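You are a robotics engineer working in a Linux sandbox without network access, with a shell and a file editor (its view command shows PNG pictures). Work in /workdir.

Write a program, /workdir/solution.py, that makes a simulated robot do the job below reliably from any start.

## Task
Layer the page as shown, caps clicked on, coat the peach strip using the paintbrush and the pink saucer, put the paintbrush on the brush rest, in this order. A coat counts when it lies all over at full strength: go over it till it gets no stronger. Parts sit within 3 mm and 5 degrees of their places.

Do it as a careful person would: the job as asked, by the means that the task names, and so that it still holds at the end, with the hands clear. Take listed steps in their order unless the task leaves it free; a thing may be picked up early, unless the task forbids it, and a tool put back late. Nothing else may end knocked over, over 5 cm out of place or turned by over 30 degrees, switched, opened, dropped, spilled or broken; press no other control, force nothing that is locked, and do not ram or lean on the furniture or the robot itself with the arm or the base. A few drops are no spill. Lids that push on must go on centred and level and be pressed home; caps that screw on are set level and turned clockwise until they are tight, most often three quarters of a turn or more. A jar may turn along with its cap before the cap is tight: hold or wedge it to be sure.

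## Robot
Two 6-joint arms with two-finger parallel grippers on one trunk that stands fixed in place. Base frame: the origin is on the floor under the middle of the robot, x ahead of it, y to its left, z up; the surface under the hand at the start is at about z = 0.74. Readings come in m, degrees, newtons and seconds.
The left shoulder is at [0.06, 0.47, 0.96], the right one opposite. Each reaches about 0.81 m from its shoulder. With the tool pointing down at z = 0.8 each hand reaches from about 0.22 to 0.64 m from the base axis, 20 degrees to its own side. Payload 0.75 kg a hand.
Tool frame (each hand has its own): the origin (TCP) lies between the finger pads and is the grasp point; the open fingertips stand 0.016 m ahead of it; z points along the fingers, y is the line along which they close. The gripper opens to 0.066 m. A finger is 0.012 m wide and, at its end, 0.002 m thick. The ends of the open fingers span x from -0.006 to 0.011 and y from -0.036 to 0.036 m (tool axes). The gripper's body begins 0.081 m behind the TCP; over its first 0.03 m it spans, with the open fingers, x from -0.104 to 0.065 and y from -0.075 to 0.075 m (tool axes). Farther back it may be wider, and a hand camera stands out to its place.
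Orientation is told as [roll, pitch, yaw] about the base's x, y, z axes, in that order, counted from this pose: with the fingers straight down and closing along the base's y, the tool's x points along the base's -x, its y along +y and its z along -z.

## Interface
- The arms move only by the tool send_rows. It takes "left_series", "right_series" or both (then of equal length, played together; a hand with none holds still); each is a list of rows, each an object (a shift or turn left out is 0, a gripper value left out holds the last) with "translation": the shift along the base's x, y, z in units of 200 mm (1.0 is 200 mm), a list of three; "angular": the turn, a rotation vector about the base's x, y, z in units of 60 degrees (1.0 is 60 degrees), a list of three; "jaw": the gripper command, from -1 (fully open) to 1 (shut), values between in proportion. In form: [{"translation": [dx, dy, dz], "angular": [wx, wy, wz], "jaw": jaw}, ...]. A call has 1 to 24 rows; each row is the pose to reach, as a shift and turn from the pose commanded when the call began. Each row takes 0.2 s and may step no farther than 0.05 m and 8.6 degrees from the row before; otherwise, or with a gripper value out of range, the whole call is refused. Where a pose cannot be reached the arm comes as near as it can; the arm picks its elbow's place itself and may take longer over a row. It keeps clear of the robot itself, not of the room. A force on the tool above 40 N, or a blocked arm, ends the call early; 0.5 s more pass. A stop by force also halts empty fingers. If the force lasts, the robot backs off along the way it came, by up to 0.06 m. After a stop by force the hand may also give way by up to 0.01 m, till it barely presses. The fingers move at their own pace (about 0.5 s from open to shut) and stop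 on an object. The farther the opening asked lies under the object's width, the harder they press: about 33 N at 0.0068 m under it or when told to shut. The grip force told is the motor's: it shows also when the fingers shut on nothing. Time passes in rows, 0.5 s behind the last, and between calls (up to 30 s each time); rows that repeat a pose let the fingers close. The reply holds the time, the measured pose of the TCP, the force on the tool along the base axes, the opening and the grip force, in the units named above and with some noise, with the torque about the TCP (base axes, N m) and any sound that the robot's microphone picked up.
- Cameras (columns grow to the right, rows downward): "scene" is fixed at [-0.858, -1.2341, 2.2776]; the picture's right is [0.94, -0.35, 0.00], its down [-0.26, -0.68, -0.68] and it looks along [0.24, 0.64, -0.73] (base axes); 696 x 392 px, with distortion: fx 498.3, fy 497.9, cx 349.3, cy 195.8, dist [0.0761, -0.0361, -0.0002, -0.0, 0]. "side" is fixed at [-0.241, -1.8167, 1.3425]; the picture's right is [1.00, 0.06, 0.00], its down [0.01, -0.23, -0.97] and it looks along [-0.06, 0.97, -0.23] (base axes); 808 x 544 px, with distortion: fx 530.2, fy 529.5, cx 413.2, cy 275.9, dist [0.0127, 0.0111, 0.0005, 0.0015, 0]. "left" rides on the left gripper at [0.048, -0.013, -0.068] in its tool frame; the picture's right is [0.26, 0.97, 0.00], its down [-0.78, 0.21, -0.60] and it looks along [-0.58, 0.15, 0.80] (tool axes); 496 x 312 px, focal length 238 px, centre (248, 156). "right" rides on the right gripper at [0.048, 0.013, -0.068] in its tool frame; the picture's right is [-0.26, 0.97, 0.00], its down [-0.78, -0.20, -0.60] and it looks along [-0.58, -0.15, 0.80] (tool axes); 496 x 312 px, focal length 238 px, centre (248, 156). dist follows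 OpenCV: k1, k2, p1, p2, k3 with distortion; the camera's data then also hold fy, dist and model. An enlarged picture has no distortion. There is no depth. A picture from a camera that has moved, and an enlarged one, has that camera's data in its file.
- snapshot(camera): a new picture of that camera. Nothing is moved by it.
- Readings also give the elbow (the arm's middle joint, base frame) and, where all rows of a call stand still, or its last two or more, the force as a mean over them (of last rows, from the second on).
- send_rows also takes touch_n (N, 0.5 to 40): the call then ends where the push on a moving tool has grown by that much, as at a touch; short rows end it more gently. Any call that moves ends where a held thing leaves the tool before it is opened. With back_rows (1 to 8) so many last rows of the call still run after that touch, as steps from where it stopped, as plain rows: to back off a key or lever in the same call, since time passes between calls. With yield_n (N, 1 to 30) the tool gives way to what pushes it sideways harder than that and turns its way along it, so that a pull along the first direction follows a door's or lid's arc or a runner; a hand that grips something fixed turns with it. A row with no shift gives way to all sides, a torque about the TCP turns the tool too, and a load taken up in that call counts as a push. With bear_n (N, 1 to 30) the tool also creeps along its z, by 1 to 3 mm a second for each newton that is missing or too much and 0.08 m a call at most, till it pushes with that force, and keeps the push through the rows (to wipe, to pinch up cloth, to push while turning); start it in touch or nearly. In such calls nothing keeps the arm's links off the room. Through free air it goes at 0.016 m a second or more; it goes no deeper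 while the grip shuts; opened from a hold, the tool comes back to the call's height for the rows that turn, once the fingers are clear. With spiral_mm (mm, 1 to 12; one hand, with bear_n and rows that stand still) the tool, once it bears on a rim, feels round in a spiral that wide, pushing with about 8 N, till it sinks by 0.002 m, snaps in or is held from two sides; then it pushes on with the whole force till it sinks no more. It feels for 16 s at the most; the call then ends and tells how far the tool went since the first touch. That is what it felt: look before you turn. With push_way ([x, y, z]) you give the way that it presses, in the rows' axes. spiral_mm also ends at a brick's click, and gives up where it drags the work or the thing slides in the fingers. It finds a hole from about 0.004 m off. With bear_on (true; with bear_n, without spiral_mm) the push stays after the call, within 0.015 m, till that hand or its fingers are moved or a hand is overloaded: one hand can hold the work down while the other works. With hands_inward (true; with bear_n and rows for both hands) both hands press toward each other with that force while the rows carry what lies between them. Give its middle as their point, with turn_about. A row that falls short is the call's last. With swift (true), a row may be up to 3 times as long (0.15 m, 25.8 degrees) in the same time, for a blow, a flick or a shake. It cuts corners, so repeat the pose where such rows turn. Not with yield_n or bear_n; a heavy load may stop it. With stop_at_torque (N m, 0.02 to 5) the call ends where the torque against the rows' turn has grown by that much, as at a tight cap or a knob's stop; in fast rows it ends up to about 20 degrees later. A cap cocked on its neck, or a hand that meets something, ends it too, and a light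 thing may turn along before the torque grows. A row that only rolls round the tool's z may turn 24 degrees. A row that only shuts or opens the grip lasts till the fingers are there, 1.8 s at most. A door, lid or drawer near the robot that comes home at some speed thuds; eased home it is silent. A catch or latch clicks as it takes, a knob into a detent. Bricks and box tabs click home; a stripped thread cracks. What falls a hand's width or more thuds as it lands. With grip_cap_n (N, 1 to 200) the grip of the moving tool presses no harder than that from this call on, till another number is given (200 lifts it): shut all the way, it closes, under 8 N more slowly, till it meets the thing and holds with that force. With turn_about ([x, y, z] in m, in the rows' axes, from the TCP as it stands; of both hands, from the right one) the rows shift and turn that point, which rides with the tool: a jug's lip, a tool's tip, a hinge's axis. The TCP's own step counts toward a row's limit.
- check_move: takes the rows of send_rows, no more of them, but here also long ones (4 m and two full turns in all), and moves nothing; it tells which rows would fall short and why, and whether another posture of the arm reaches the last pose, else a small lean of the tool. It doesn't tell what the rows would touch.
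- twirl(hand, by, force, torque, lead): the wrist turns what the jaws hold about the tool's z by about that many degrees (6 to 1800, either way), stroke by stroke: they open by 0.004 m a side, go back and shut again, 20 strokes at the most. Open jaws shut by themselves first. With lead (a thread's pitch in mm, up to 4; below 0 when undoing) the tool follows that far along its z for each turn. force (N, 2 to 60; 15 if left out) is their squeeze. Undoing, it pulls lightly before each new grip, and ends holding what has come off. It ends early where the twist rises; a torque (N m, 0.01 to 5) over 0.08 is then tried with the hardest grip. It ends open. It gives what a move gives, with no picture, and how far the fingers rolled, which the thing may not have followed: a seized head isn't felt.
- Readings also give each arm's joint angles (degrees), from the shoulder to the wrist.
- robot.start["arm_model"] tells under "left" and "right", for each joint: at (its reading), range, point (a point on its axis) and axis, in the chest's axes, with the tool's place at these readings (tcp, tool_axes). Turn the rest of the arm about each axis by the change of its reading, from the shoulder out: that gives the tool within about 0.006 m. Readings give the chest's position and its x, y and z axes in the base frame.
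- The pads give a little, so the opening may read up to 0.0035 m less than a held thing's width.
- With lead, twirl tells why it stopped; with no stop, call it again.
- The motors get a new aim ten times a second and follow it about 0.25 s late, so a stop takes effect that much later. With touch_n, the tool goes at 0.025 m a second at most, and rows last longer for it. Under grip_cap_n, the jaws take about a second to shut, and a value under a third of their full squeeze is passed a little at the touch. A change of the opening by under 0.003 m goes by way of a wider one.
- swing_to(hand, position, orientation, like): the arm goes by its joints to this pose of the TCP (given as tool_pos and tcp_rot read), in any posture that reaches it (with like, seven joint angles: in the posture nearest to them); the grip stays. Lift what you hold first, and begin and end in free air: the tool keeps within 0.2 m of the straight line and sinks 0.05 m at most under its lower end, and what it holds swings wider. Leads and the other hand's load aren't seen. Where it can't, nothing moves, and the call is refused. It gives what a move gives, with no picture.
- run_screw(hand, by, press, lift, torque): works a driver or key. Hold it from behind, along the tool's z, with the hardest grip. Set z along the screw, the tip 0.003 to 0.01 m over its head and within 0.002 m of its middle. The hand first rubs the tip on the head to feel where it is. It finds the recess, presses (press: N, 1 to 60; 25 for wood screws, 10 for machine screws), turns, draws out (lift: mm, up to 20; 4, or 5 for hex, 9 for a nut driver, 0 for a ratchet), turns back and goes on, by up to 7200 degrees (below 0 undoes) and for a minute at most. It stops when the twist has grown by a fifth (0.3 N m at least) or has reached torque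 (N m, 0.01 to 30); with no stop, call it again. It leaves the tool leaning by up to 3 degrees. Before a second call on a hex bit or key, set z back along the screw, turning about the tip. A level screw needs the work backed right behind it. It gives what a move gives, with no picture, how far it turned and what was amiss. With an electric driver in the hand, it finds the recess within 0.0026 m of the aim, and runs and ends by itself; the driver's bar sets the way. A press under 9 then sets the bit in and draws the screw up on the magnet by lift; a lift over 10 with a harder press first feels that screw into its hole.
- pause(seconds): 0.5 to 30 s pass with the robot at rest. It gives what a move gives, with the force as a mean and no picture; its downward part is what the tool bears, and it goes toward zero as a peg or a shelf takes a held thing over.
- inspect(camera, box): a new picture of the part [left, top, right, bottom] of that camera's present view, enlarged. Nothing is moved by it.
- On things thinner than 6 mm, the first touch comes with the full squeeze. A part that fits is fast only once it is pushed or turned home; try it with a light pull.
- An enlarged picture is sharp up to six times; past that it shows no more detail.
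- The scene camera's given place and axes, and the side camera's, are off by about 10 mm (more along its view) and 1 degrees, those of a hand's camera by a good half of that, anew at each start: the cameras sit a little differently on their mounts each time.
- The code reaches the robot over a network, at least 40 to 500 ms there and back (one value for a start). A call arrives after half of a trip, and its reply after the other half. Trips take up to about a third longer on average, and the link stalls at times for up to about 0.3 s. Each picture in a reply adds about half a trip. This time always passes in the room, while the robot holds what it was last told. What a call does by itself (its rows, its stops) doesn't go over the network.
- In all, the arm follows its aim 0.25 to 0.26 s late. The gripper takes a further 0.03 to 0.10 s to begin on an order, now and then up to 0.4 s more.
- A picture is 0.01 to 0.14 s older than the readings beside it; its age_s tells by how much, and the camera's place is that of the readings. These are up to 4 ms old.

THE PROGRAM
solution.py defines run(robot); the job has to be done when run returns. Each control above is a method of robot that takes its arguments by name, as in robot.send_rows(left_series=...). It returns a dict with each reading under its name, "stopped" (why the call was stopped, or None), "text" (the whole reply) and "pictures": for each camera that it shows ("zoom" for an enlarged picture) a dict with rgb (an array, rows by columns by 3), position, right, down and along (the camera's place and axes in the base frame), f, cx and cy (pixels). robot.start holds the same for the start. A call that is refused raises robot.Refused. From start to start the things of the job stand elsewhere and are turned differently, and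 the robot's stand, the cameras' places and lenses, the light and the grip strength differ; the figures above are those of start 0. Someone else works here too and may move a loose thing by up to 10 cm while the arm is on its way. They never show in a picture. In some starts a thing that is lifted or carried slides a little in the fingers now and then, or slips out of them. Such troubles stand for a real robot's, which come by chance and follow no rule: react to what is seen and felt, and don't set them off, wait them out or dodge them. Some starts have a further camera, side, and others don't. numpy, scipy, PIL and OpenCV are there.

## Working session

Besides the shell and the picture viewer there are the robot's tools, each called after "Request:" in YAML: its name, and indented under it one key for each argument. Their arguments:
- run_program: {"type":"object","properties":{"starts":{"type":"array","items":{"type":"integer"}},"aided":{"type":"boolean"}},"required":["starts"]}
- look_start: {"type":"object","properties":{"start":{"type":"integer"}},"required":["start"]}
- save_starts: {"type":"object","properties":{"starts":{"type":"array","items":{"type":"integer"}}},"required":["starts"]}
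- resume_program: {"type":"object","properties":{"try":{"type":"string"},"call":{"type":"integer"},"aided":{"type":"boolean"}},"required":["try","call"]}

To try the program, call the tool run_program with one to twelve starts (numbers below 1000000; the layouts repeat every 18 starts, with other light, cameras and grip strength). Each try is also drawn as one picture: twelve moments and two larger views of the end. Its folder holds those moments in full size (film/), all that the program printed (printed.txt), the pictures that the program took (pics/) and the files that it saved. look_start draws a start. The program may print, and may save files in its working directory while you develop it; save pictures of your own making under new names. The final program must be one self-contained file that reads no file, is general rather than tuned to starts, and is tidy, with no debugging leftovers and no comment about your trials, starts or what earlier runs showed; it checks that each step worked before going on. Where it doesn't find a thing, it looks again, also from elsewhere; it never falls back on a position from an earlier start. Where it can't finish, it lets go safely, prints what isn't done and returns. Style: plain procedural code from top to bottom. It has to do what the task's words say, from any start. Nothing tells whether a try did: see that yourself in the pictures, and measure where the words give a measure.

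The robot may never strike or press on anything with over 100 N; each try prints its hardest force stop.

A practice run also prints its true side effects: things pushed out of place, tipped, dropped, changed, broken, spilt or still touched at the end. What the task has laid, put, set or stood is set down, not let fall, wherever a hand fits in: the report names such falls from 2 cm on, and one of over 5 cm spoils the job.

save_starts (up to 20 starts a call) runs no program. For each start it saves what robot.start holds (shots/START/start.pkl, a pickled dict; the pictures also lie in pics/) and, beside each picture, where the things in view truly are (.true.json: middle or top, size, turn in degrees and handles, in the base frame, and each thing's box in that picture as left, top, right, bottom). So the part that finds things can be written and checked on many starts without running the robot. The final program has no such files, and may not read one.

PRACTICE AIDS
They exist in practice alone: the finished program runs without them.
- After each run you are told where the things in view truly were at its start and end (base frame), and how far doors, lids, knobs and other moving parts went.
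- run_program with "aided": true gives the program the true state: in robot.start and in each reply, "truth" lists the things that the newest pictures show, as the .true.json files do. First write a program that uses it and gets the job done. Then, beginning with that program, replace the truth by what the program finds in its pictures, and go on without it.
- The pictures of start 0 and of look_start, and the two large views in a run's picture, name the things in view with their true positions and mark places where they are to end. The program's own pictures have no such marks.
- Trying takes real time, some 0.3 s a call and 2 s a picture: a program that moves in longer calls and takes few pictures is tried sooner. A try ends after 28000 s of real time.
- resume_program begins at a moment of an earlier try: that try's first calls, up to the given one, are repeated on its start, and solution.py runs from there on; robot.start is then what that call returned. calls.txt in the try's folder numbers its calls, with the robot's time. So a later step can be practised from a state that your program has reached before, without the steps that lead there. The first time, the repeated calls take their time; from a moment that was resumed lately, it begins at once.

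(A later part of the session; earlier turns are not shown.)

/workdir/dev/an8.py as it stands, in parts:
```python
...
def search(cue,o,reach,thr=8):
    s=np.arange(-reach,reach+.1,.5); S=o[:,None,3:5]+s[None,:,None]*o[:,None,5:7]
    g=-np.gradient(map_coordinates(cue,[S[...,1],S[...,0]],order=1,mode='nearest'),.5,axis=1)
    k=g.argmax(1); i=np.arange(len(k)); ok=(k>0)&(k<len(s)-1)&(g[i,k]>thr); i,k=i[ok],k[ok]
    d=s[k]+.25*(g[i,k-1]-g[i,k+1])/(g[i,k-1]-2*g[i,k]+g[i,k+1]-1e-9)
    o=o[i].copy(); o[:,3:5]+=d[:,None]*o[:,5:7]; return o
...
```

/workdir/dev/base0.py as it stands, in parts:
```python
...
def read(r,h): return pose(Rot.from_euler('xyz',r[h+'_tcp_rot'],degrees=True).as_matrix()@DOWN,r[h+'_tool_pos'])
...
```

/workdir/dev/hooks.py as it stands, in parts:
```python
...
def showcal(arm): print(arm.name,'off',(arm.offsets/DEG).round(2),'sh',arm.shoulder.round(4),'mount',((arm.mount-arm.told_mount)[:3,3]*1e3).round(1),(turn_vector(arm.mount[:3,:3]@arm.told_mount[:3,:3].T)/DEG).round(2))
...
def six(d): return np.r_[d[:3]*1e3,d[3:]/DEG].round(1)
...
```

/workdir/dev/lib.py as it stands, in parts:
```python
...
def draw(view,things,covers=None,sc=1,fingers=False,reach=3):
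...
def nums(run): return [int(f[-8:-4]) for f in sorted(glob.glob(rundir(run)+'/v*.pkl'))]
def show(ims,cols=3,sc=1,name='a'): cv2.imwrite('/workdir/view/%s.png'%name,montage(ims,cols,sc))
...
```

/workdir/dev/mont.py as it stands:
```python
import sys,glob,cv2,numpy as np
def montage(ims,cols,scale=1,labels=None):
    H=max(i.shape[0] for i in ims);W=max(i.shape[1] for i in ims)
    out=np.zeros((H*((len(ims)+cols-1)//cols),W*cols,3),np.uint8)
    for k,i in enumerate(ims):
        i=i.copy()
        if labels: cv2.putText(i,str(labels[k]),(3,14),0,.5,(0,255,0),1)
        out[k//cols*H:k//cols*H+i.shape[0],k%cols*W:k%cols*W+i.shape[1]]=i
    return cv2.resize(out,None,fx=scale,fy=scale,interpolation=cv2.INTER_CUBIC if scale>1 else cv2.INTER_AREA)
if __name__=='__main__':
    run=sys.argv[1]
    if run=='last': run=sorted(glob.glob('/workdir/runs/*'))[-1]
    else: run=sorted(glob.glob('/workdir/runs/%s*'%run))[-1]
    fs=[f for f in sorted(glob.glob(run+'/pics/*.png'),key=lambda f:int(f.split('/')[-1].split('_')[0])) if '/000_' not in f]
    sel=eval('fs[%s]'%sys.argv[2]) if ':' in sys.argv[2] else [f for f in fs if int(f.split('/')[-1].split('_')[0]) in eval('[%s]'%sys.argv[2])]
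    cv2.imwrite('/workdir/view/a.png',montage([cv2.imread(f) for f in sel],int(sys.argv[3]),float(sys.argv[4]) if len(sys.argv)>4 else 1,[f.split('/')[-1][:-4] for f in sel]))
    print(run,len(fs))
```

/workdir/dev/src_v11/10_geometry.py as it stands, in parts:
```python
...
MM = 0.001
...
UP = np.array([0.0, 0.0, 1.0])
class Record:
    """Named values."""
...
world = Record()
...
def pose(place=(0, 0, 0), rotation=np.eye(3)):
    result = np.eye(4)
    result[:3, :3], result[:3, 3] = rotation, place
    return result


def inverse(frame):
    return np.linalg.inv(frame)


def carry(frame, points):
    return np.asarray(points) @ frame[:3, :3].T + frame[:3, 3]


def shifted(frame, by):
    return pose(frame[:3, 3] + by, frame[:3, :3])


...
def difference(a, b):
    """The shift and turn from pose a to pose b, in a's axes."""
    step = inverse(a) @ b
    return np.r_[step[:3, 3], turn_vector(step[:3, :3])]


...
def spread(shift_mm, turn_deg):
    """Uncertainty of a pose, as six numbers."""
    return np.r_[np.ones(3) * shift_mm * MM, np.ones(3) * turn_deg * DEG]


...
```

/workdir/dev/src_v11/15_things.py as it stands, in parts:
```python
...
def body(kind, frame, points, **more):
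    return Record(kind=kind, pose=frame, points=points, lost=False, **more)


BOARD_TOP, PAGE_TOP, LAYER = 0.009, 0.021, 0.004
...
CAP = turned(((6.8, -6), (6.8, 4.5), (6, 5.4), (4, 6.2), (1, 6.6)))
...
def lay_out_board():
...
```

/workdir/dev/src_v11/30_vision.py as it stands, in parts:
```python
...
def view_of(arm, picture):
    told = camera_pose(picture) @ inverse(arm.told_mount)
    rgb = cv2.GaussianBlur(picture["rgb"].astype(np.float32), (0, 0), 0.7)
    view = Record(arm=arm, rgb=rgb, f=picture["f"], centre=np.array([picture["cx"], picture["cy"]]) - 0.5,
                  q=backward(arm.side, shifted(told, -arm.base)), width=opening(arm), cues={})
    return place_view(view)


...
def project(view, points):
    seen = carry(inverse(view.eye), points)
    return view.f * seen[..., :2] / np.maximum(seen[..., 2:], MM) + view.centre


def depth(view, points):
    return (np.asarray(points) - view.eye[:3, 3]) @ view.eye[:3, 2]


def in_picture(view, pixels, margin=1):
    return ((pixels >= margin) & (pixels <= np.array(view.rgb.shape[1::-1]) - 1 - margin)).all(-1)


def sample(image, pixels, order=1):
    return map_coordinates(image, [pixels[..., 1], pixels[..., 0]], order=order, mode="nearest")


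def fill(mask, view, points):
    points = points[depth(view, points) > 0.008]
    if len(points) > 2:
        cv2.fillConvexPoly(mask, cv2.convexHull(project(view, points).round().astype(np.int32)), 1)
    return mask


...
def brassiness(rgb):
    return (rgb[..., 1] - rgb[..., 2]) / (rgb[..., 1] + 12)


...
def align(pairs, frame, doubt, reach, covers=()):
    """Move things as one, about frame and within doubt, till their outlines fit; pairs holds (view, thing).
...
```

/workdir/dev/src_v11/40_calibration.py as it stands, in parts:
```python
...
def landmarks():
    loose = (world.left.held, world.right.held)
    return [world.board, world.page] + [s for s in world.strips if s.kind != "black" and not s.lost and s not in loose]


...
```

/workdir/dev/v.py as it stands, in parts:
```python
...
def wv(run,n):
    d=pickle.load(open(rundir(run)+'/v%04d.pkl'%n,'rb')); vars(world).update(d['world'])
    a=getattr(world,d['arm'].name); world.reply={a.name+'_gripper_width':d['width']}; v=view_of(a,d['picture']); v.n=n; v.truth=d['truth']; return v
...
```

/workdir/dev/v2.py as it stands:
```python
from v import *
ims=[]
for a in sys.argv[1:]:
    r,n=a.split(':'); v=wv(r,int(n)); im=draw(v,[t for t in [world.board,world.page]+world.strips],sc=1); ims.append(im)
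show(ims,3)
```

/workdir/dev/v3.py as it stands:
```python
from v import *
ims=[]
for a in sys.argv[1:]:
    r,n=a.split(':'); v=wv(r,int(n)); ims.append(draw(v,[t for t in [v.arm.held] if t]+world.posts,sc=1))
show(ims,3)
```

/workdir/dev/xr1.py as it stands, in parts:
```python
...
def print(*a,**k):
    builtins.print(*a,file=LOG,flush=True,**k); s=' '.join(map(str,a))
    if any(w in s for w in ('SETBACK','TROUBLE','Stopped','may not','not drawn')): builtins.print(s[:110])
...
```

```bash
cd /workdir/dev && grep -l "without a click" ../runs/09[45]*/log.txt; cat v.py; python3 - <<'E'
exec(open("lib.py").read())
print(nums('095_start133')[:45])
E
python3 v2.py 095_start133:{36,40,43,45,47,49,51,53,55,57,93,95}
```

```text
../runs/095_start131/log.txt
from lib import *
def wv(run,n):
    d=pickle.load(open(rundir(run)+'/v%04d.pkl'%n,'rb')); vars(world).update(d['world'])
    a=getattr(world,d['arm'].name); world.reply={a.name+'_gripper_width':d['width']}; v=view_of(a,d['picture']); v.n=n; v.truth=d['truth']; return v
if __name__=='__main__':
    ims=[]
    for a in sys.argv[2:]:
        v=wv(sys.argv[1],int(a)); ims.append(draw(v,[t for t in [world.brush,world.saucer]+world.caps if not t.lost or 1],fingers=True))
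    show(ims,3)
[6, 8, 10, 12, 14, 16, 18, 20, 22, 24, 26, 28, 32, 34, 36, 39, 41, 43, 45, 47, 49, 51, 53, 55, 57, 61, 73, 75, 82, 90, 93, 95, 97, 103, 113, 122, 129, 141, 143, 146, 148, 153, 163, 173, 183]Traceback (most recent call last):
  File "/workdir/dev/v2.py", line 4, in <module>
    r,n=a.split(':'); v=wv(r,int(n)); im=draw(v,[t for t in [world.board,world.page]+world.strips],sc=1); ims.append(im)
                        ~~^^^^^^^^^^
  File "/workdir/dev/v.py", line 3, in wv
    d=pickle.load(open(rundir(run)+'/v%04d.pkl'%n,'rb')); vars(world).update(d['world'])
                  ~~~~^^^^^^^^^^^^^^^^^^^^^^^^^^^^^^^^^
FileNotFoundError: [Errno 2] No such file or directory: '/workdir/runs/095_start133/v0040.pkl'
```

```bash
cd /workdir/dev && cat > t40.py <<'E'
from v import *
import copy
run=sys.argv[1]; ims=[]
for n in map(int,sys.argv[2:]):
    v=wv(run,n); arm=v.arm
    if not arm.sightings:
        print(n,'none'); ims.append(draw(v,[])); continue
    k=len(arm.sightings); e=v.eye.copy()
    fit=align([(v,t) for t in landmarks()],v.eye,spread(20,3),13,[world.board,world.page,*world.strips])
    print(n,k,fit.count,'%.2f'%fit.share,six(difference(v.eye,inverse(fit.moved)@v.eye)),end=' '); showcal(arm)
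    ims.append(draw(v,[world.board,world.page]+world.strips))
show(ims,3)
E
python3 t40.py 095_start133 36 39 41 43 45 47 49 51 53 55 57 93
```

```text
36 none
39 none
41 none
43 none
45 1 85 0.45 [ -4.08 -21.07  23.62  -1.81   0.41   0.17] left off [ 1.66 -0.01 -0.02  1.92  0.02 -1.65] sh [-0.3117  0.4839  0.22  ] mount [-2.7  3.7  0.3] [0.4  0.29 0.24]
47 2 156 0.45 [-44.25  21.17 -22.39   4.83   6.15   2.45] left off [ 2.91 -4.63  5.17  2.33 -0.31 -0.92] sh [-0.2862  0.4762  0.2045] mount [-2.6  3.6  0.4] [0.36 0.23 0.21]
49 3 99 0.51 [-15.47  -0.66  -3.17   1.24   5.41   0.57] left off [ 0.77 -1.87  1.38  2.29  0.77 -2.69] sh [-0.311   0.4731  0.2099] mount [-2.8  3.6  0.3] [0.35 0.37 0.21]
51 4 88 0.23 [ 9.66 32.14 11.29  6.21 -1.85 -0.72] left off [ 1.3   0.08 -0.96  4.95  2.47 -1.94] sh [-0.301   0.4821  0.2129] mount [-3.   2.9  0.2] [-0.02  0.56  0.04]
53 5 179 0.60 [-1.4  -8.9  -7.21 -1.55  0.27  0.14] left off [ 1.42 -1.51  1.19  3.69  1.14 -1.97] sh [-0.3007  0.4786  0.2112] mount [-3.   3.1  0.3] [0.08 0.49 0.08]
55 6 219 0.84 [-28.81 -18.18 -36.25  -0.83  -0.99   1.28] left off [ 1.56 -1.74  0.75  3.27  1.71 -1.58] sh [-0.3028  0.4783  0.2084] mount [-3.   3.2  0.3] [0.11 0.49 0.1 ]
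57 7 89 0.25 [-2.99 18.83 -2.53  2.88 -1.22  1.29] left off [ 2.85 -2.17  2.33  2.08 -0.22 -0.49] sh [-0.3041  0.484   0.2122] mount [-2.9  3.6  0.2] [0.34 0.46 0.21]
93 8 120 0.63 [ -5.63 -10.45 -10.69  -0.21   4.7    3.23] left off [ 3.29 -1.48  1.69  1.22 -1.21 -0.31] sh [-0.3158  0.4893  0.2145] mount [-2.9  3.4  0.2] [0.27 0.45 0.18]
```

View /workdir/view/a.png

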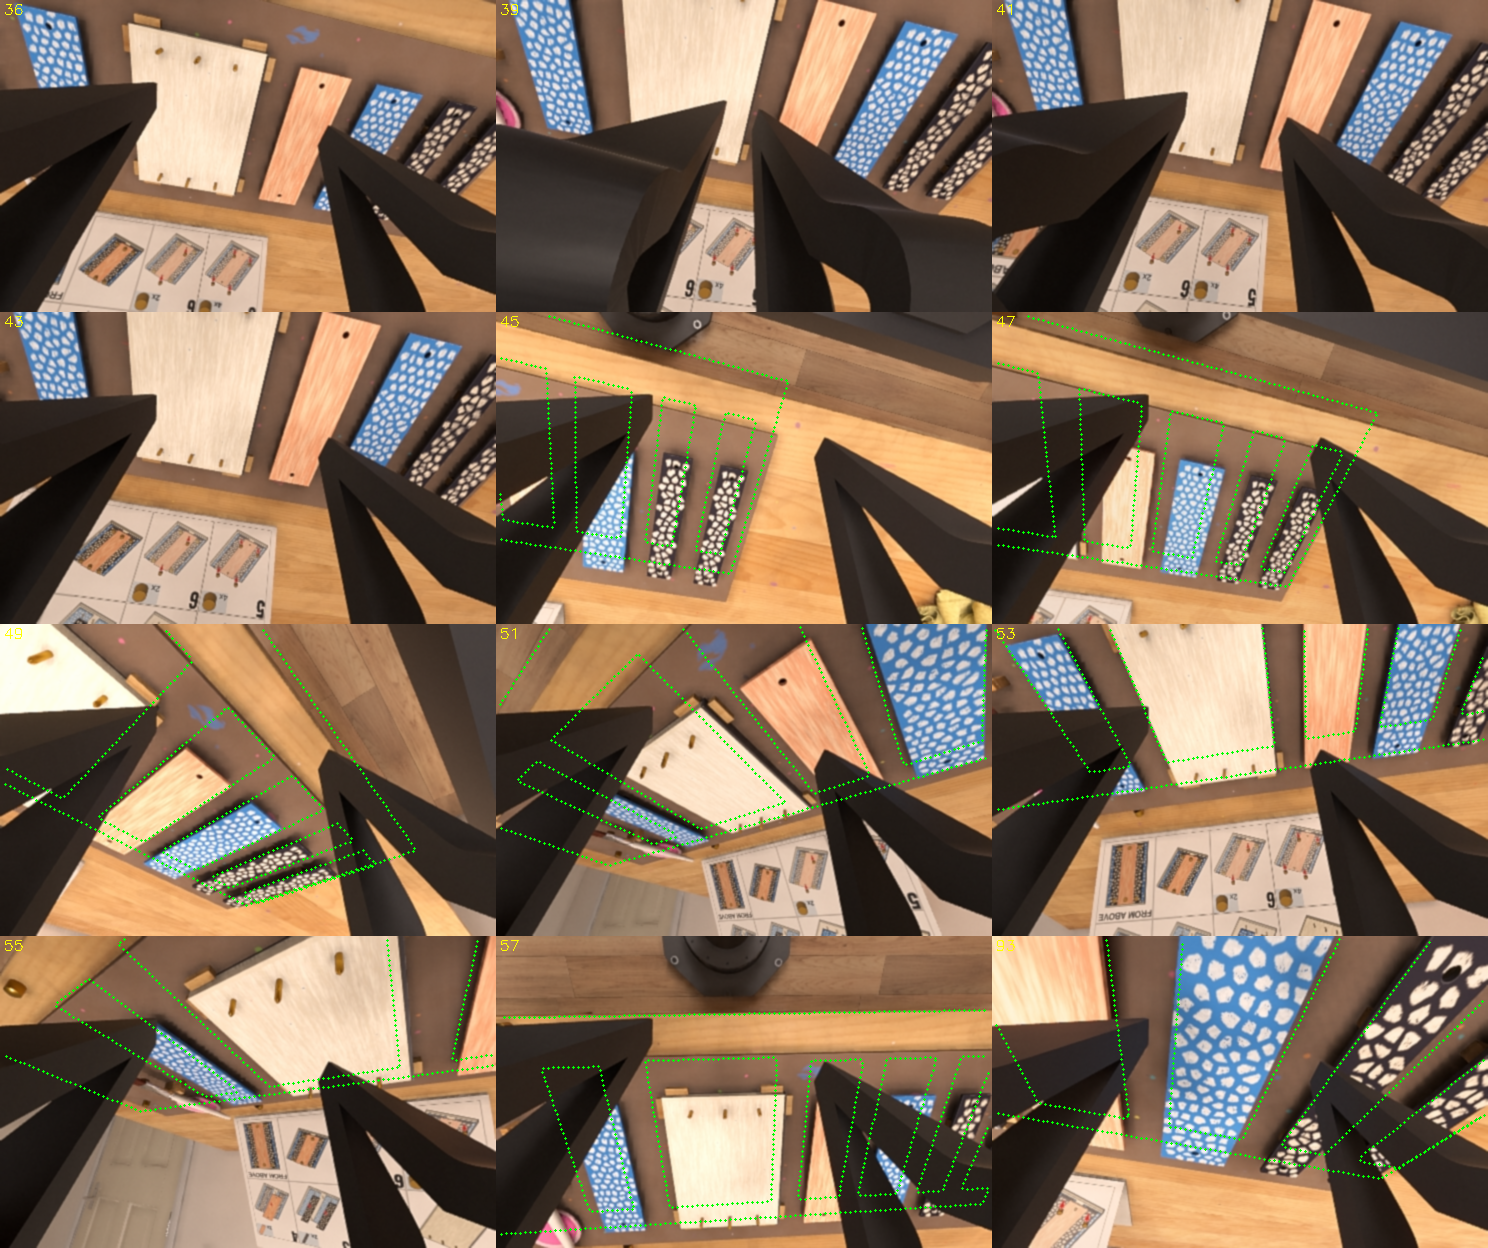

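```bash
cd /workdir/dev && cat > t41.py <<'E'
from v import *
import os
# collect the survey views of all runs with true camera poses from the last calibration
out=[]
for d in sorted(glob.glob('/workdir/runs/081*')+glob.glob('/workdir/runs/09[45]*')):
    run=d.split('/')[-1]; cks=sorted(int(f.split('ckpt')[1][:-4]) for f in glob.glob(d+'/ckpt*'))
    W=pickle.load(open(d+'/ckpt%d.pkl'%cks[0],'rb'))
    for name in('right','left'):
        seq=[]
        for n in nums(run):
            if n>cks[0]: break
            x=pickle.load(open(d+'/v%04d.pkl'%n,'rb'))
            if x['arm'].name==name: seq.append((n,x['picture'],x['width']))
        out.append((run,W[name],seq))
pickle.dump(out,open('surveys.pkl','wb'))
print(len(out),[len(s) for _,_,s in out])
world.left=world.right=Record(held=None); lay_out_board()
for run,arm,seq in out:
    row=[]
    for n,p,w in seq[2:]:
        world.reply={arm.name+'_gripper_width':w}; v=view_of(arm,p)
        fit=align([(v,t) for t in landmarks()],v.eye,spread(20,3),13,[world.board,world.page,*world.strips])
        row.append('%d/%d'%(fit.count,fit.share*100))
    print(run[4:],arm.name[0],'%.2f'%arm.white,' '.join(row))
E
python3 t41.py
```

```text
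72 [12, 10, 12, 10, 12, 10, 12, 10, 12, 10, 12, 10, 12, 10, 12, 10, 12, 10, 12, 10, 12, 10, 12, 10, 15, 10, 12, 10, 12, 10, 12, 10, 12, 10, 12, 10, 12, 10, 12, 10, 12, 10, 12, 10, 12, 10, 12, 10, 12, 10, 12, 10, 12, 10, 12, 10, 12, 10, 12, 10, 12, 10, 12, 10, 12, 10, 12, 13, 12, 10, 12, 10]
start100 r 0.06 325/99 330/97 287/96 287/95 251/98 189/96 71/100 128/94 85/100 238/97
start100 l 0.13 338/99 179/98 300/97 196/96 377/96 297/98 229/98 368/97
start101 r 0.03 328/98 353/97 284/97 277/96 233/98 184/98 66/95 127/93 91/100 237/95
start101 l 0.08 326/99 199/100 264/94 186/97 382/94 296/98 237/99 346/98
start102 r 0.09 310/98 360/96 273/92 285/97 209/89 159/85 60/80 101/77 70/88 209/88
start102 l 0.05 357/99 180/98 286/95 203/100 403/96 300/96 235/96 349/98
start103 r 0.03 249/94 250/94 222/96 301/97 210/94 208/94 72/88 135/95 92/100 248/95
start103 l -0.01 320/97 188/97 278/94 211/95 419/98 300/97 233/98 390/96
start104 r 0.07 212/94 307/96 254/94 269/94 207/92 179/94 62/84 128/94 82/96 222/92
start104 l 0.05 345/98 173/99 281/95 182/94 398/97 292/97 229/97 362/97
start105 r 0.08 299/96 360/95 246/91 252/90 185/93 179/90 72/94 127/90 93/96 228/93
start105 l 0.04 338/98 169/98 283/97 176/97 359/96 266/98 194/93 321/98
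start106 r 0.03 333/96 370/94 283/97 287/94 242/88 195/97 58/75 119/82 69/75 245/90
start106 l 0.09 322/98 162/100 282/95 176/96 304/98 260/98 184/95 325/97
start107 r 0.11 311/95 365/94 293/95 302/96 214/100 184/93 95/100 117/90 66/95 220/95
start107 l 0.09 363/97 175/98 280/98 191/97 398/97 283/97 224/100 322/95
start108 r 0.07 315/98 353/96 289/98 311/96 204/91 179/97 56/75 113/84 73/97 219/95
start108 l -0.03 308/97 172/100 280/97 181/95 382/95 287/98 218/96 351/99
start109 r 0.07 340/98 368/97 287/95 289/96 211/89 182/96 68/89 116/86 74/93 227/94
start109 l 0.04 344/98 178/99 282/96 191/97 396/95 295/97 226/96 341/97
start110 r 0.04 326/97 356/95 271/91 292/97 207/86 157/81 69/68 98/70 72/84 206/84
start110 l 0.08 328/96 192/99 275/95 185/97 380/94 289/95 226/96 353/96
start111 r 0.13 287/96 324/98 284/95 301/97 238/95 169/88 57/78 108/84 64/95 211/93
start111 l 0.04 333/98 186/98 287/96 208/98 404/94 314/98 236/95 400/98
start112 r 0.03 321/100 219/95 240/96 280/98 343/97 262/95 283/97 235/97 169/88 59/77 118/86 84/100 213/92
start112 l 0.09 322/96 186/100 284/96 197/97 400/96 402/98 246/96 302/99
start113 r 0.02 288/96 313/96 307/98 314/97 223/89 176/90 60/78 111/86 60/85 227/94
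start113 l 0.07 349/98 204/99 298/96 207/98 416/96 319/99 258/96 360/99
start114 r 0.11 308/97 345/97 279/94 253/96 212/96 176/92 76/98 130/94 89/97 232/95
start114 l 0.20 354/97 176/98 280/96 195/97 393/96 278/95 220/97 383/97
start115 r 0.08 310/98 374/96 268/95 282/95 223/97 184/95 73/97 129/96 85/97 236/96
start115 l 0.04 394/96 195/98 302/97 192/94 361/94 303/98 222/94 341/96
start116 r 0.09 334/97 408/98 274/95 310/94 243/93 195/96 85/98 131/92 88/98 255/95
start116 l 0.05 322/97 195/98 299/96 215/99 405/93 318/99 243/93 353/97
start117 r 0.00 304/95 337/96 285/94 293/94 206/88 178/93 79/98 122/91 79/98 225/94
start117 l 0.06 355/97 162/98 287/95 179/96 327/95 256/96 188/92 336/98
start118 r 0.04 329/97 344/97 276/97 275/95 258/97 191/96 73/100 130/93 98/100 255/98
start118 l 0.11 331/99 184/99 294/96 199/98 415/97 305/98 241/99 371/99
start119 r 0.02 324/96 364/96 269/97 253/92 236/97 184/96 72/100 133/95 98/100 244/97
start119 l 0.12 325/98 187/98 293/96 187/95 355/96 298/98 222/99 367/96
start120 r 0.11 305/97 370/95 257/90 286/97 225/92 169/84 62/79 104/75 88/91 228/89
start120 l 0.07 331/96 183/100 267/93 184/95 393/97 290/95 229/95 349/97
start121 r 0.06 272/96 268/97 248/96 311/97 232/95 222/94 73/86 135/93 85/96 256/95
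start121 l 0.11 318/99 180/99 291/98 189/97 401/98 292/98 226/99 358/97
start122 r 0.05 217/94 310/97 254/95 279/95 200/89 175/91 64/86 120/88 78/92 224/92
start122 l 0.10 353/96 176/98 291/95 189/94 371/97 287/97 227/97 363/97
start123 r 0.09 333/97 357/96 278/93 273/93 197/93 176/93 71/95 128/94 85/100 233/95
start123 l 0.09 355/98 177/99 290/96 186/94 333/95 277/97 204/94 323/96
start124 r 0.07 326/96 360/96 276/97 305/97 240/91 191/97 59/77 118/84 68/79 242/94
start124 l 0.10 318/98 184/98 283/95 188/96 400/97 293/97 228/96 365/98
start125 r 0.10 309/95 377/95 266/94 302/98 216/100 182/93 77/97 124/90 85/96 234/93
start125 l 0.09 385/98 186/98 287/95 196/96 390/96 297/97 235/99 359/94
start126 r 0.05 301/97 349/97 263/96 272/96 190/90 187/97 56/74 116/84 83/91 212/92
start126 l 0.11 326/98 185/99 293/97 196/98 405/96 296/98 231/97 358/98
start127 r 0.06 338/97 367/96 291/94 289/96 214/91 192/97 66/86 122/88 83/89 233/92
start127 l 0.05 376/99 194/100 276/89 208/97 413/95 330/98 250/95 338/98
start128 r 0.09 301/97 351/96 244/89 259/95 213/92 155/80 52/73 104/73 86/88 207/86
start128 l 0.04 329/99 177/99 282/97 172/94 369/96 276/96 209/96 300/97
start129 r 0.10 284/96 343/98 288/96 277/97 256/97 172/89 59/78 114/83 87/95 229/93
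start129 l 0.10 332/98 158/98 290/96 176/95 321/97 258/98 188/93 323/95
start130 r 0.01 300/97 357/97 269/93 273/95 240/97 166/87 60/81 115/85 77/96 224/93
start130 l 0.07 341/99 180/100 289/95 198/97 356/97 364/99 226/94 291/97
start131 r 0.04 287/95 325/97 279/96 285/96 231/91 178/93 55/78 116/85 75/86 224/93
start131 l 0.08 333/98 213/99 289/95 209/99 410/96 318/99 266/96 328/98
start132 r 0.01 299/97 361/98 241/93 254/94 220/97 182/95 63/92 121/87 96/97 221/93
start132 l 0.01 357/97 185/98 279/93 199/98 410/97 294/96 227/97 381/98
start133 r 0.06 301/96 360/96 279/93 284/94 222/97 178/95 80/100 128/94 77/96 227/94
start133 l 0.24 146/46 204/73 197/72 183/62 98/53 153/44 99/50 325/81 182/61 256/96 89/24
start134 r 0.03 331/97 390/97 276/96 301/95 244/97 190/95 82/97 134/96 90/100 252/96
start134 l -0.02 330/98 170/98 285/97 189/99 350/95 279/99 204/94 330/98
start135 r 0.06 296/95 347/96 277/94 277/93 210/94 177/95 75/100 124/89 86/100 230/93
start135 l 0.14 340/97 172/97 288/96 164/91 362/96 270/98 193/91 305/97
```

```bash
cd /workdir/dev && cat > t42.py <<'E'
from v import *
S=pickle.load(open('surveys.pkl','rb'))
world.left=world.right=Record(held=None); lay_out_board()
page=carry(world.page.pose,0.8*world.page.points); R=[]
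for run,arm,seq in S:
    cols=[];tops=[]
    for n,p,w in seq[2:]:
        world.reply={arm.name+'_gripper_width':w}; v=view_of(arm,p)
        px=project(v,page); px=px[in_picture(v,px)&~sample(v.fingers,px,0)]
        if len(px)>5: cols.append(np.median(np.array([sample(v.rgb[...,c],px) for c in range(3)]).T,0))
    world.reply={arm.name+'_gripper_width':seq[2][2]}; v=view_of(arm,seq[2][1]); m=v.rgb.min(-1); top=np.median(v.rgb[m>=np.percentile(m,96)],0)
    cols=np.array(cols); un=cols[cols.max(1)<250]
    r=np.log(un[:,[0,2]]/un[:,1:2]) if len(un) else np.zeros((1,2))
    print(run[9:],arm.name[0],len(un),len(cols),cols[:,1].astype(int),np.median(r,0).round(2),r.std(0).round(2),'top',top.astype(int),np.log(top[[0,2]]/top[1]).round(2)); R.append(np.median(r,0))
print(np.median(R,0),np.std(R,0))
E
python3 t42.py
```

```text
100 r 1 6 [241 254 247 241 252 250] [ 0.02 -0.05] [0. 0.] top [247 242 230] [ 0.02 -0.05]
100 l 2 6 [235 254 241 254 253 233] [ 0.05 -0.1 ] [0. 0.] top [248 235 215] [ 0.05 -0.09]
101 r 3 6 [254 254 249 237 226 253] [-0.   -0.05] [0. 0.] top [254 254 253] [-0. -0.]
101 l 2 7 [254 254 249 245 254 224 230] [ 0.05 -0.06] [0.   0.01] top [254 254 254] [ 0. -0.]
102 r 3 6 [236 254 233 212 251 247] [ 0.04 -0.08] [0. 0.] top [246 238 223] [ 0.04 -0.06]
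102 l 4 6 [248 231 251 238 229 253] [ 0.   -0.06] [0.01 0.01] top [245 249 242] [-0.02 -0.03]
103 r 1 3 [254 248 254] [-0.01 -0.07] [0. 0.] top [253 253 253] [-0. -0.]
103 l 3 6 [253 254 232 227 231 254] [-0.05 -0.04] [0. 0.] top [239 253 251] [-0.06 -0.01]
104 r 1 6 [246 254 253 216 254 254] [ 0.04 -0.09] [0. 0.] top [254 250 232] [ 0.01 -0.07]
104 l 4 6 [223 250 254 236 243 241] [ 0.   -0.07] [0.   0.01] top [226 226 214] [-0.   -0.06]
105 r 2 6 [231 238 248 254 254 254] [ 0.03 -0.07] [0. 0.] top [245 239 224] [ 0.03 -0.06]
105 l 5 6 [254 226 242 239 233 246] [-0.   -0.05] [0.01 0.01] top [254 254 250] [ 0.   -0.02]
106 r 1 6 [253 254 253 241 254 254] [ 0.02 -0.07] [0. 0.] top [254 254 246] [ 0.   -0.03]
106 l 5 6 [236 211 213 214 210 245] [ 0.02 -0.07] [0.   0.01] top [243 239 225] [ 0.02 -0.06]
107 r 7 7 [233 214 211 220 207 231 245] [ 0.02 -0.08] [0.01 0.02] top [239 238 225] [ 0.01 -0.06]
107 l 4 6 [254 214 250 237 214 243] [ 0.03 -0.08] [0.01 0.02] top [254 254 245] [ 0.   -0.04]
108 r 6 6 [214 211 188 204 223 221] [ 0.02 -0.06] [0.01 0.01] top [230 227 215] [ 0.01 -0.05]
108 l 2 6 [240 254 254 251 254 236] [-0.06 -0.03] [0. 0.] top [228 242 238] [-0.06 -0.02]
109 r 5 6 [243 226 221 211 240 246] [ 0.03 -0.05] [0.   0.01] top [247 242 233] [ 0.02 -0.04]
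109 l 1 6 [253 233 254 254 252 251] [ 0.02 -0.05] [0. 0.] top [254 254 249] [ 0.   -0.02]
110 r 2 6 [253 254 250 229 239 253] [-0.01 -0.06] [0.01 0.01] top [253 254 247] [-0.   -0.03]
110 l 2 6 [254 234 254 245 243 238] [ 0.03 -0.07] [0.01 0.01] top [254 254 250] [ 0.   -0.02]
111 r 0 6 [254 254 232 237 239 251] [0. 0.] [0. 0.] top [254 254 238] [ 0.   -0.07]
111 l 2 6 [254 232 254 254 232 254] [ 0.01 -0.06] [0.01 0.  ] top [254 254 250] [-0.   -0.02]
112 r 4 9 [243 249 251 253 254 227 228 251 252] [-0.01 -0.05] [0.01 0.02] top [241 244 232] [-0.01 -0.05]
112 l 5 7 [254 246 240 240 250 226 237] [ 0.02 -0.06] [0.01 0.02] top [254 254 252] [ 0.   -0.01]
113 r 1 7 [253 254 215 253 253 254 253] [ 0.05 -0.07] [0. 0.] top [254 254 254] [ 0. -0.]
113 l 6 7 [241 254 220 231 207 214 228] [ 0.02 -0.05] [0.   0.01] top [244 241 231] [ 0.01 -0.04]
114 r 3 6 [248 218 250 231 237 254] [ 0.03 -0.09] [0.01 0.02] top [253 248 229] [ 0.02 -0.08]
114 l 4 6 [253 237 219 207 225 221] [ 0.09 -0.11] [0.   0.01] top [254 254 236] [ 0.   -0.07]
115 r 6 6 [207 221 204 196 219 242] [ 0.01 -0.08] [0.   0.01] top [215 215 205] [ 0.   -0.05]
115 l 2 6 [236 254 254 237 254 254] [-0.01 -0.06] [0.   0.01] top [236 239 227] [-0.01 -0.05]
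116 r 3 6 [254 238 225 238 254 254] [ 0.04 -0.08] [0.   0.01] top [254 254 254] [-0. -0.]
116 l 1 6 [251 234 251 251 254 254] [ 0.03 -0.07] [0. 0.] top [254 254 242] [ 0.   -0.05]
117 r 0 6 [254 254 251 252 253 254] [0. 0.] [0. 0.] top [254 254 254] [-0. -0.]
117 l 4 6 [249 225 246 254 230 235] [ 0.01 -0.05] [0.   0.01] top [254 254 246] [ 0.   -0.03]
118 r 1 6 [254 254 232 250 254 254] [ 0.05 -0.09] [0. 0.] top [254 254 246] [ 0.   -0.03]
118 l 6 7 [234 254 241 234 230 196 235] [ 0.04 -0.07] [0.01 0.01] top [244 236 221] [ 0.03 -0.07]
119 r 0 6 [254 254 254 252 254 254] [0. 0.] [0. 0.] top [254 254 251] [ 0.   -0.01]
119 l 2 6 [252 254 249 239 218 228] [ 0.05 -0.1 ] [0.01 0.02] top [254 254 242] [ 0.   -0.05]
120 r 4 6 [215 238 226 217 250 253] [ 0.02 -0.11] [0.01 0.01] top [219 217 198] [ 0.01 -0.09]
120 l 0 7 [247 254 254 252 253 241 244] [0. 0.] [0. 0.] top [253 250 239] [ 0.02 -0.04]
121 r 2 5 [252 251 219 239 252] [ 0.03 -0.05] [0.01 0.04] top [253 249 243] [ 0.02 -0.03]
121 l 6 6 [203 233 203 212 183 211] [ 0.03 -0.08] [0.01 0.02] top [204 202 195] [ 0.01 -0.04]
122 r 0 6 [254 254 253 253 254 254] [0. 0.] [0. 0.] top [254 254 241] [ 0.   -0.05]
122 l 2 7 [239 254 254 254 253 239 253] [ 0.04 -0.1 ] [0.   0.01] top [253 246 226] [ 0.03 -0.09]
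123 r 5 6 [208 218 209 220 211 253] [ 0.02 -0.09] [0.01 0.02] top [218 216 200] [ 0.01 -0.07]
123 l 2 6 [247 247 242 235 250 250] [ 0.02 -0.07] [0.   0.01] top [252 247 231] [ 0.02 -0.06]
124 r 5 6 [238 244 227 235 224 250] [ 0.02 -0.05] [0.   0.01] top [249 244 233] [ 0.02 -0.05]
124 l 4 6 [240 219 234 250 215 246] [ 0.04 -0.07] [0.01 0.01] top [250 243 232] [ 0.03 -0.04]
125 r 4 6 [240 226 222 228 254 252] [ 0.03 -0.1 ] [0.   0.01] top [253 249 230] [ 0.01 -0.08]
125 l 0 6 [254 254 254 253 248 253] [0. 0.] [0. 0.] top [254 254 236] [ 0.   -0.07]
126 r 3 6 [247 249 253 232 252 254] [-0.   -0.06] [0.01 0.01] top [251 254 247] [-0.01 -0.03]
126 l 6 6 [223 219 241 232 238 236] [ 0.02 -0.09] [0.   0.01] top [231 227 208] [ 0.02 -0.09]
127 r 1 6 [254 254 250 226 251 254] [ 0.03 -0.08] [0. 0.] top [254 254 252] [ 0.   -0.01]
127 l 0 7 [254 254 254 254 244 254 254] [0. 0.] [0. 0.] top [254 254 250] [-0.   -0.02]
128 r 4 6 [252 245 246 253 243 233] [-0.02 -0.11] [0.   0.01] top [246 252 235] [-0.03 -0.07]
128 l 5 6 [242 254 222 228 215 228] [ 0.01 -0.03] [0.   0.01] top [243 242 238] [ 0.   -0.02]
129 r 6 6 [191 202 201 199 190 202] [ 0.03 -0.07] [0.01 0.02] top [193 190 181] [ 0.02 -0.05]
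129 l 4 6 [223 241 244 234 213 203] [ 0.05 -0.06] [0.01 0.01] top [233 224 214] [ 0.04 -0.05]
130 r 0 6 [254 253 254 253 250 254] [0. 0.] [0. 0.] top [254 254 254] [ 0. -0.]
130 l 5 6 [237 228 245 242 236 251] [ 0.01 -0.07] [0.01 0.03] top [238 237 224] [ 0.   -0.06]
131 r 5 6 [254 232 236 226 240 246] [-0.   -0.04] [0.01 0.01] top [254 254 253] [ 0. -0.]
131 l 3 7 [254 253 239 234 244 227 253] [ 0.03 -0.06] [0. 0.] top [254 254 253] [ 0. -0.]
132 r 3 6 [225 244 252 251 223 254] [-0.04 -0.04] [0.   0.01] top [216 225 216] [-0.04 -0.04]
132 l 4 6 [254 231 230 252 226 244] [-0.02 -0.04] [0.01 0.01] top [254 254 254] [-0. -0.]
133 r 2 6 [247 253 245 244 252 244] [ 0.01 -0.04] [0. 0.] top [254 253 241] [ 0.   -0.05]
133 l 3 9 [223 228 218 220 184 227 228 226 238] [ 0.12 -0.14] [0.01 0.  ] top [254 231 205] [ 0.09 -0.12]
134 r 4 6 [247 252 230 244 232 254] [ 0.   -0.03] [0. 0.] top [254 254 253] [ 0. -0.]
134 l 6 6 [223 219 230 213 201 211] [-0.04 -0.02] [0. 0.] top [219 229 225] [-0.04 -0.02]
135 r 2 6 [233 254 254 227 240 254] [ 0.07 -0.09] [0.01 0.01] top [250 234 216] [ 0.07 -0.08]
135 l 1 6 [246 254 254 244 237 226] [ 0.07 -0.1 ] [0. 0.] top [254 251 230] [ 0.01 -0.09]
[ 0.0197 -0.064 ] [0.0289 0.0308]
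```

```bash
cd /workdir/dev && cat > t42.py <<'E'
from v import *
S=pickle.load(open('surveys.pkl','rb'))
world.left=world.right=Record(held=None); lay_out_board()
page=carry(world.page.pose,0.8*world.page.points); R=[]
rim=np.array([(x,y,BOARD_TOP) for x in(-.135,.135) for y in np.arange(-.4,.4,.01)])
def col(v,pts):
    px=project(v,pts); px=px[in_picture(v,px)&~sample(v.fingers,px,0)&(depth(v,pts)>.02)]
    return np.array([sample(v.rgb[...,c],px) for c in range(3)]).T
for run,arm,seq in S:
    P=[];B=[]
    for n,p,w in seq[2:]:
        world.reply={arm.name+'_gripper_width':w}; v=view_of(arm,p); P.append(col(v,page)); B.append(col(v,rim))
    P=np.vstack(P);B=np.vstack(B); P=P[P.max(1)<250]
    p=np.median(np.log(P[:,[0,2]]/P[:,1:2]),0) if len(P)>20 else np.full(2,np.nan); b=np.median(np.log(B[:,[0,2]]/B[:,1:2]),0)
    R.append(np.r_[p,b,b-p]); 
    if len(R)%6==0 or '133' in run: print(run[9:],arm.name[0],R[-1].round(2),np.median(B,0))
print(np.nanmedian(R,0),np.nanstd(R,0))
E
python3 t42.py; python3 v3.py 095_start131:333 >/dev/null 2>&1; sed -n 204,216p ../runs/095_start131/log.txt | cut -c1-150; python3 - <<'E'
exec(open("lib.py").read())
print([n for n in nums('095_start131') if 328<n<365])
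E
```

```text
102 l [ 0.   -0.06  0.18 -0.17  0.18 -0.11] [139.6422 117.194   99.0111]
105 l [ 0.   -0.05  0.19 -0.18  0.19 -0.13] [139.005  115.5378  96.6307]
108 l [-0.05 -0.03  0.13 -0.15  0.18 -0.12] [133.2335 117.817  101.122 ]
111 l [ 0.01 -0.07  0.22 -0.2   0.2  -0.14] [149.5808 121.082   98.6575]
114 l [ 0.09 -0.12  0.27 -0.23  0.18 -0.11] [139.9411 107.7265  87.0536]
117 l [ 0.01 -0.05  0.18 -0.16  0.17 -0.11] [135.9097 113.3969  97.0424]
120 l [ 0.04 -0.08  0.22 -0.19  0.17 -0.11] [142.7222 115.2434  96.0861]
123 l [ 0.02 -0.08  0.21 -0.21  0.19 -0.13] [139.182  113.1034  91.663 ]
126 l [ 0.02 -0.09  0.2  -0.21  0.18 -0.12] [127.9387 104.4841  84.5566]
129 l [ 0.05 -0.06  0.26 -0.2   0.21 -0.14] [133.2902 103.03    84.5725]
132 l [-0.02 -0.04  0.16 -0.16  0.18 -0.12] [141.4739 120.9469 102.6187]
133 r [ 0.01 -0.05  0.21 -0.18  0.2  -0.13] [147.0919 119.5286 100.5801]
133 l [ 0.13 -0.15  0.3  -0.24  0.17 -0.09] [202.7304 163.6521 113.4856]
135 l [ 0.07 -0.1   0.26 -0.21  0.19 -0.11] [140.6827 109.3861  88.1159]
[ 0.0264 -0.0758  0.2024 -0.1834  0.1744 -0.1095] [0.0316 0.0246 0.0338 0.0286 0.0114 0.0162]
[330] STEP check_page [] t=535
  [332] sight left True [-1.4  1.6 -0.4  0.1  0.1  0.1] left [-1.4  1.6 -0.4  0.1  0.1  0.1]
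  [336] sight left True [ 0.6  1.9 -1.1  0.5 -0.1  0. ] left [ 0.6  1.8 -1.1  0.5 -0.1  0. ]
[339]   settle 0.8 mm 1
[341]   press 14 from 5.1 to [-0.6  1.2  0.8] [-2.48, 2.23, 25.43] []
  [341] let go [-83.7  36.5  59. ] F [-2.6, 1.4, 28.4] [-2.48, 2.23, 25.43] w 0.0 20.8
[347]   settle 0.3 mm 2
[349]   press 20 from 4.6 to [-1.   1.5  0.8] [-1.97, 2.15, 28.22] []
  [349] let go [-84.1  36.8  59. ] F [-3.2, 3.1, 31.2] [-1.97, 2.15, 28.22] w 0.0 21.0
[359]   settle 1.6 mm 6
[361]   press 26 from 4.7 to [-0.8  2.1  0.6] [-1.83, 2.2, 35.07] []
  [361] let go [-83.9  37.4  58.8] F [-2.2, 2.8, 39.4] [-1.83, 2.2, 35.07] w 0.0 21.6
A cap is on its post and has been pressed, but without a click.
[332, 333, 334, 336, 338, 345, 353]
```

```bash
cd /workdir/dev && cat > t43.py <<'E'
from v import *
ims=[]
for n in (332,333,334,336):
    v=wv('095_start131',n); ims.append(draw(v,[body('cap',shifted(p.pose,6*MM*UP),CAP) for p in world.posts],sc=1,fingers=True))
show(ims,2,1.5)
for d in sorted(glob.glob('/workdir/runs/09[45]*')):
    run=d.split('/')[-1]; import re
    m=re.search(r'\[(\d+)\] STEP check_page',open(d+'/log.txt').read())
    if not m: continue
    ns=[n for n in nums(run) if n>int(m[1])][1:3]; row=[]
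    for side,n in zip((1,-1),ns):
        view=wv(run,n)
        for post in world.posts:
            if np.sign(post.pose[0,3])==side:
                inside = fill(np.zeros(view.fingers.shape, np.uint8), view, carry(shifted(post.pose, 6 * MM * UP), CAP)) & ~view.fingers > 0
                row.append('%.2f(%d)'%(np.mean(brassiness(view.rgb)[inside]>.35),inside.sum()))
    print(run,*row)
E
python3 t43.py
```

```text
094_start112 0.78(2638) 0.79(2025) 0.82(2318) 0.79(1484) 0.78(2103) 0.84(2429)
094_start113 0.82(2557) 0.78(1984) 0.86(2279) 0.77(2234) 0.76(2071) 0.83(2442)
094_start114 0.81(2563) 0.79(1954) 0.85(2259) 0.81(2863) 0.82(2109) 0.86(2486)
094_start115 0.77(2625) 0.76(1997) 0.79(2298) 0.76(2570) 0.78(2047) 0.81(2407)
094_start116 0.76(2614) 0.74(1995) 0.80(2291) 0.75(2765) 0.76(2052) 0.80(2393)
094_start117 0.80(2595) 0.76(1978) 0.81(2280) 0.76(2845) 0.73(2095) 0.80(2455)
094_start118 0.80(2610) 0.80(2003) 0.85(2308) 0.80(2812) 0.76(2114) 0.84(2472)
094_start119 0.82(2622) 0.82(1997) 0.86(2332) 0.82(2725) 0.78(2078) 0.85(2454)
094_start120 0.81(2611) 0.78(2009) 0.85(2307) 0.80(1665) 0.77(2088) 0.85(2402)
094_start121 0.78(2598) 0.77(2010) 0.82(2294) 0.80(2799) 0.77(2117) 0.84(2462)
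094_start122 0.83(2662) 0.80(2027) 0.86(2319) 0.79(2565) 0.76(2080) 0.83(2409)
094_start123 0.80(2643) 0.79(2006) 0.83(2331) 0.79(2801) 0.79(2052) 0.83(2420)
095_start124 0.79(2679) 0.78(2029) 0.82(2362) 0.78(2799) 0.78(2104) 0.82(2445)
095_start125 0.82(2635) 0.81(1978) 0.86(2307) 0.84(2854) 0.83(2100) 0.87(2477)
095_start126 0.83(2588) 0.83(1977) 0.86(2284) 0.76(2043) 0.81(2077) 0.84(2453)
095_start127 0.74(2622) 0.73(2002) 0.79(2312) 0.76(1825) 0.77(2112) 0.80(2456)
095_start128 0.83(2643) 0.80(2034) 0.87(2345) 0.79(2799) 0.79(2100) 0.85(2441)
095_start129 0.84(2579) 0.83(1940) 0.88(2261) 0.82(2795) 0.79(2097) 0.87(2452)
095_start130 0.80(2646) 0.80(2010) 0.84(2314) 0.78(1791) 0.80(2041) 0.84(2386)
095_start131 0.79(2630) 0.76(2028) 0.83(2348) nan(0) 0.76(2075) 0.77(830)
095_start132 0.79(2569) 0.76(1978) 0.82(2279) 0.79(2802) 0.77(2096) 0.82(2444)
095_start134 0.78(2641) 0.74(2016) 0.83(2319) 0.79(2792) 0.76(2077) 0.82(2432)
095_start135 0.82(2634) 0.82(1994) 0.87(2293) 0.81(2769) 0.78(2060) 0.83(2431)
numpy/_core/fromnumeric.py:3860: RuntimeWarning: Mean of empty slice.
  return _methods._mean(a, axis=axis, dtype=dtype,
numpy/_core/_methods.py:144: RuntimeWarning: invalid value encountered in scalar divide
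  ret = ret.dtype.type(ret / rcount)
```

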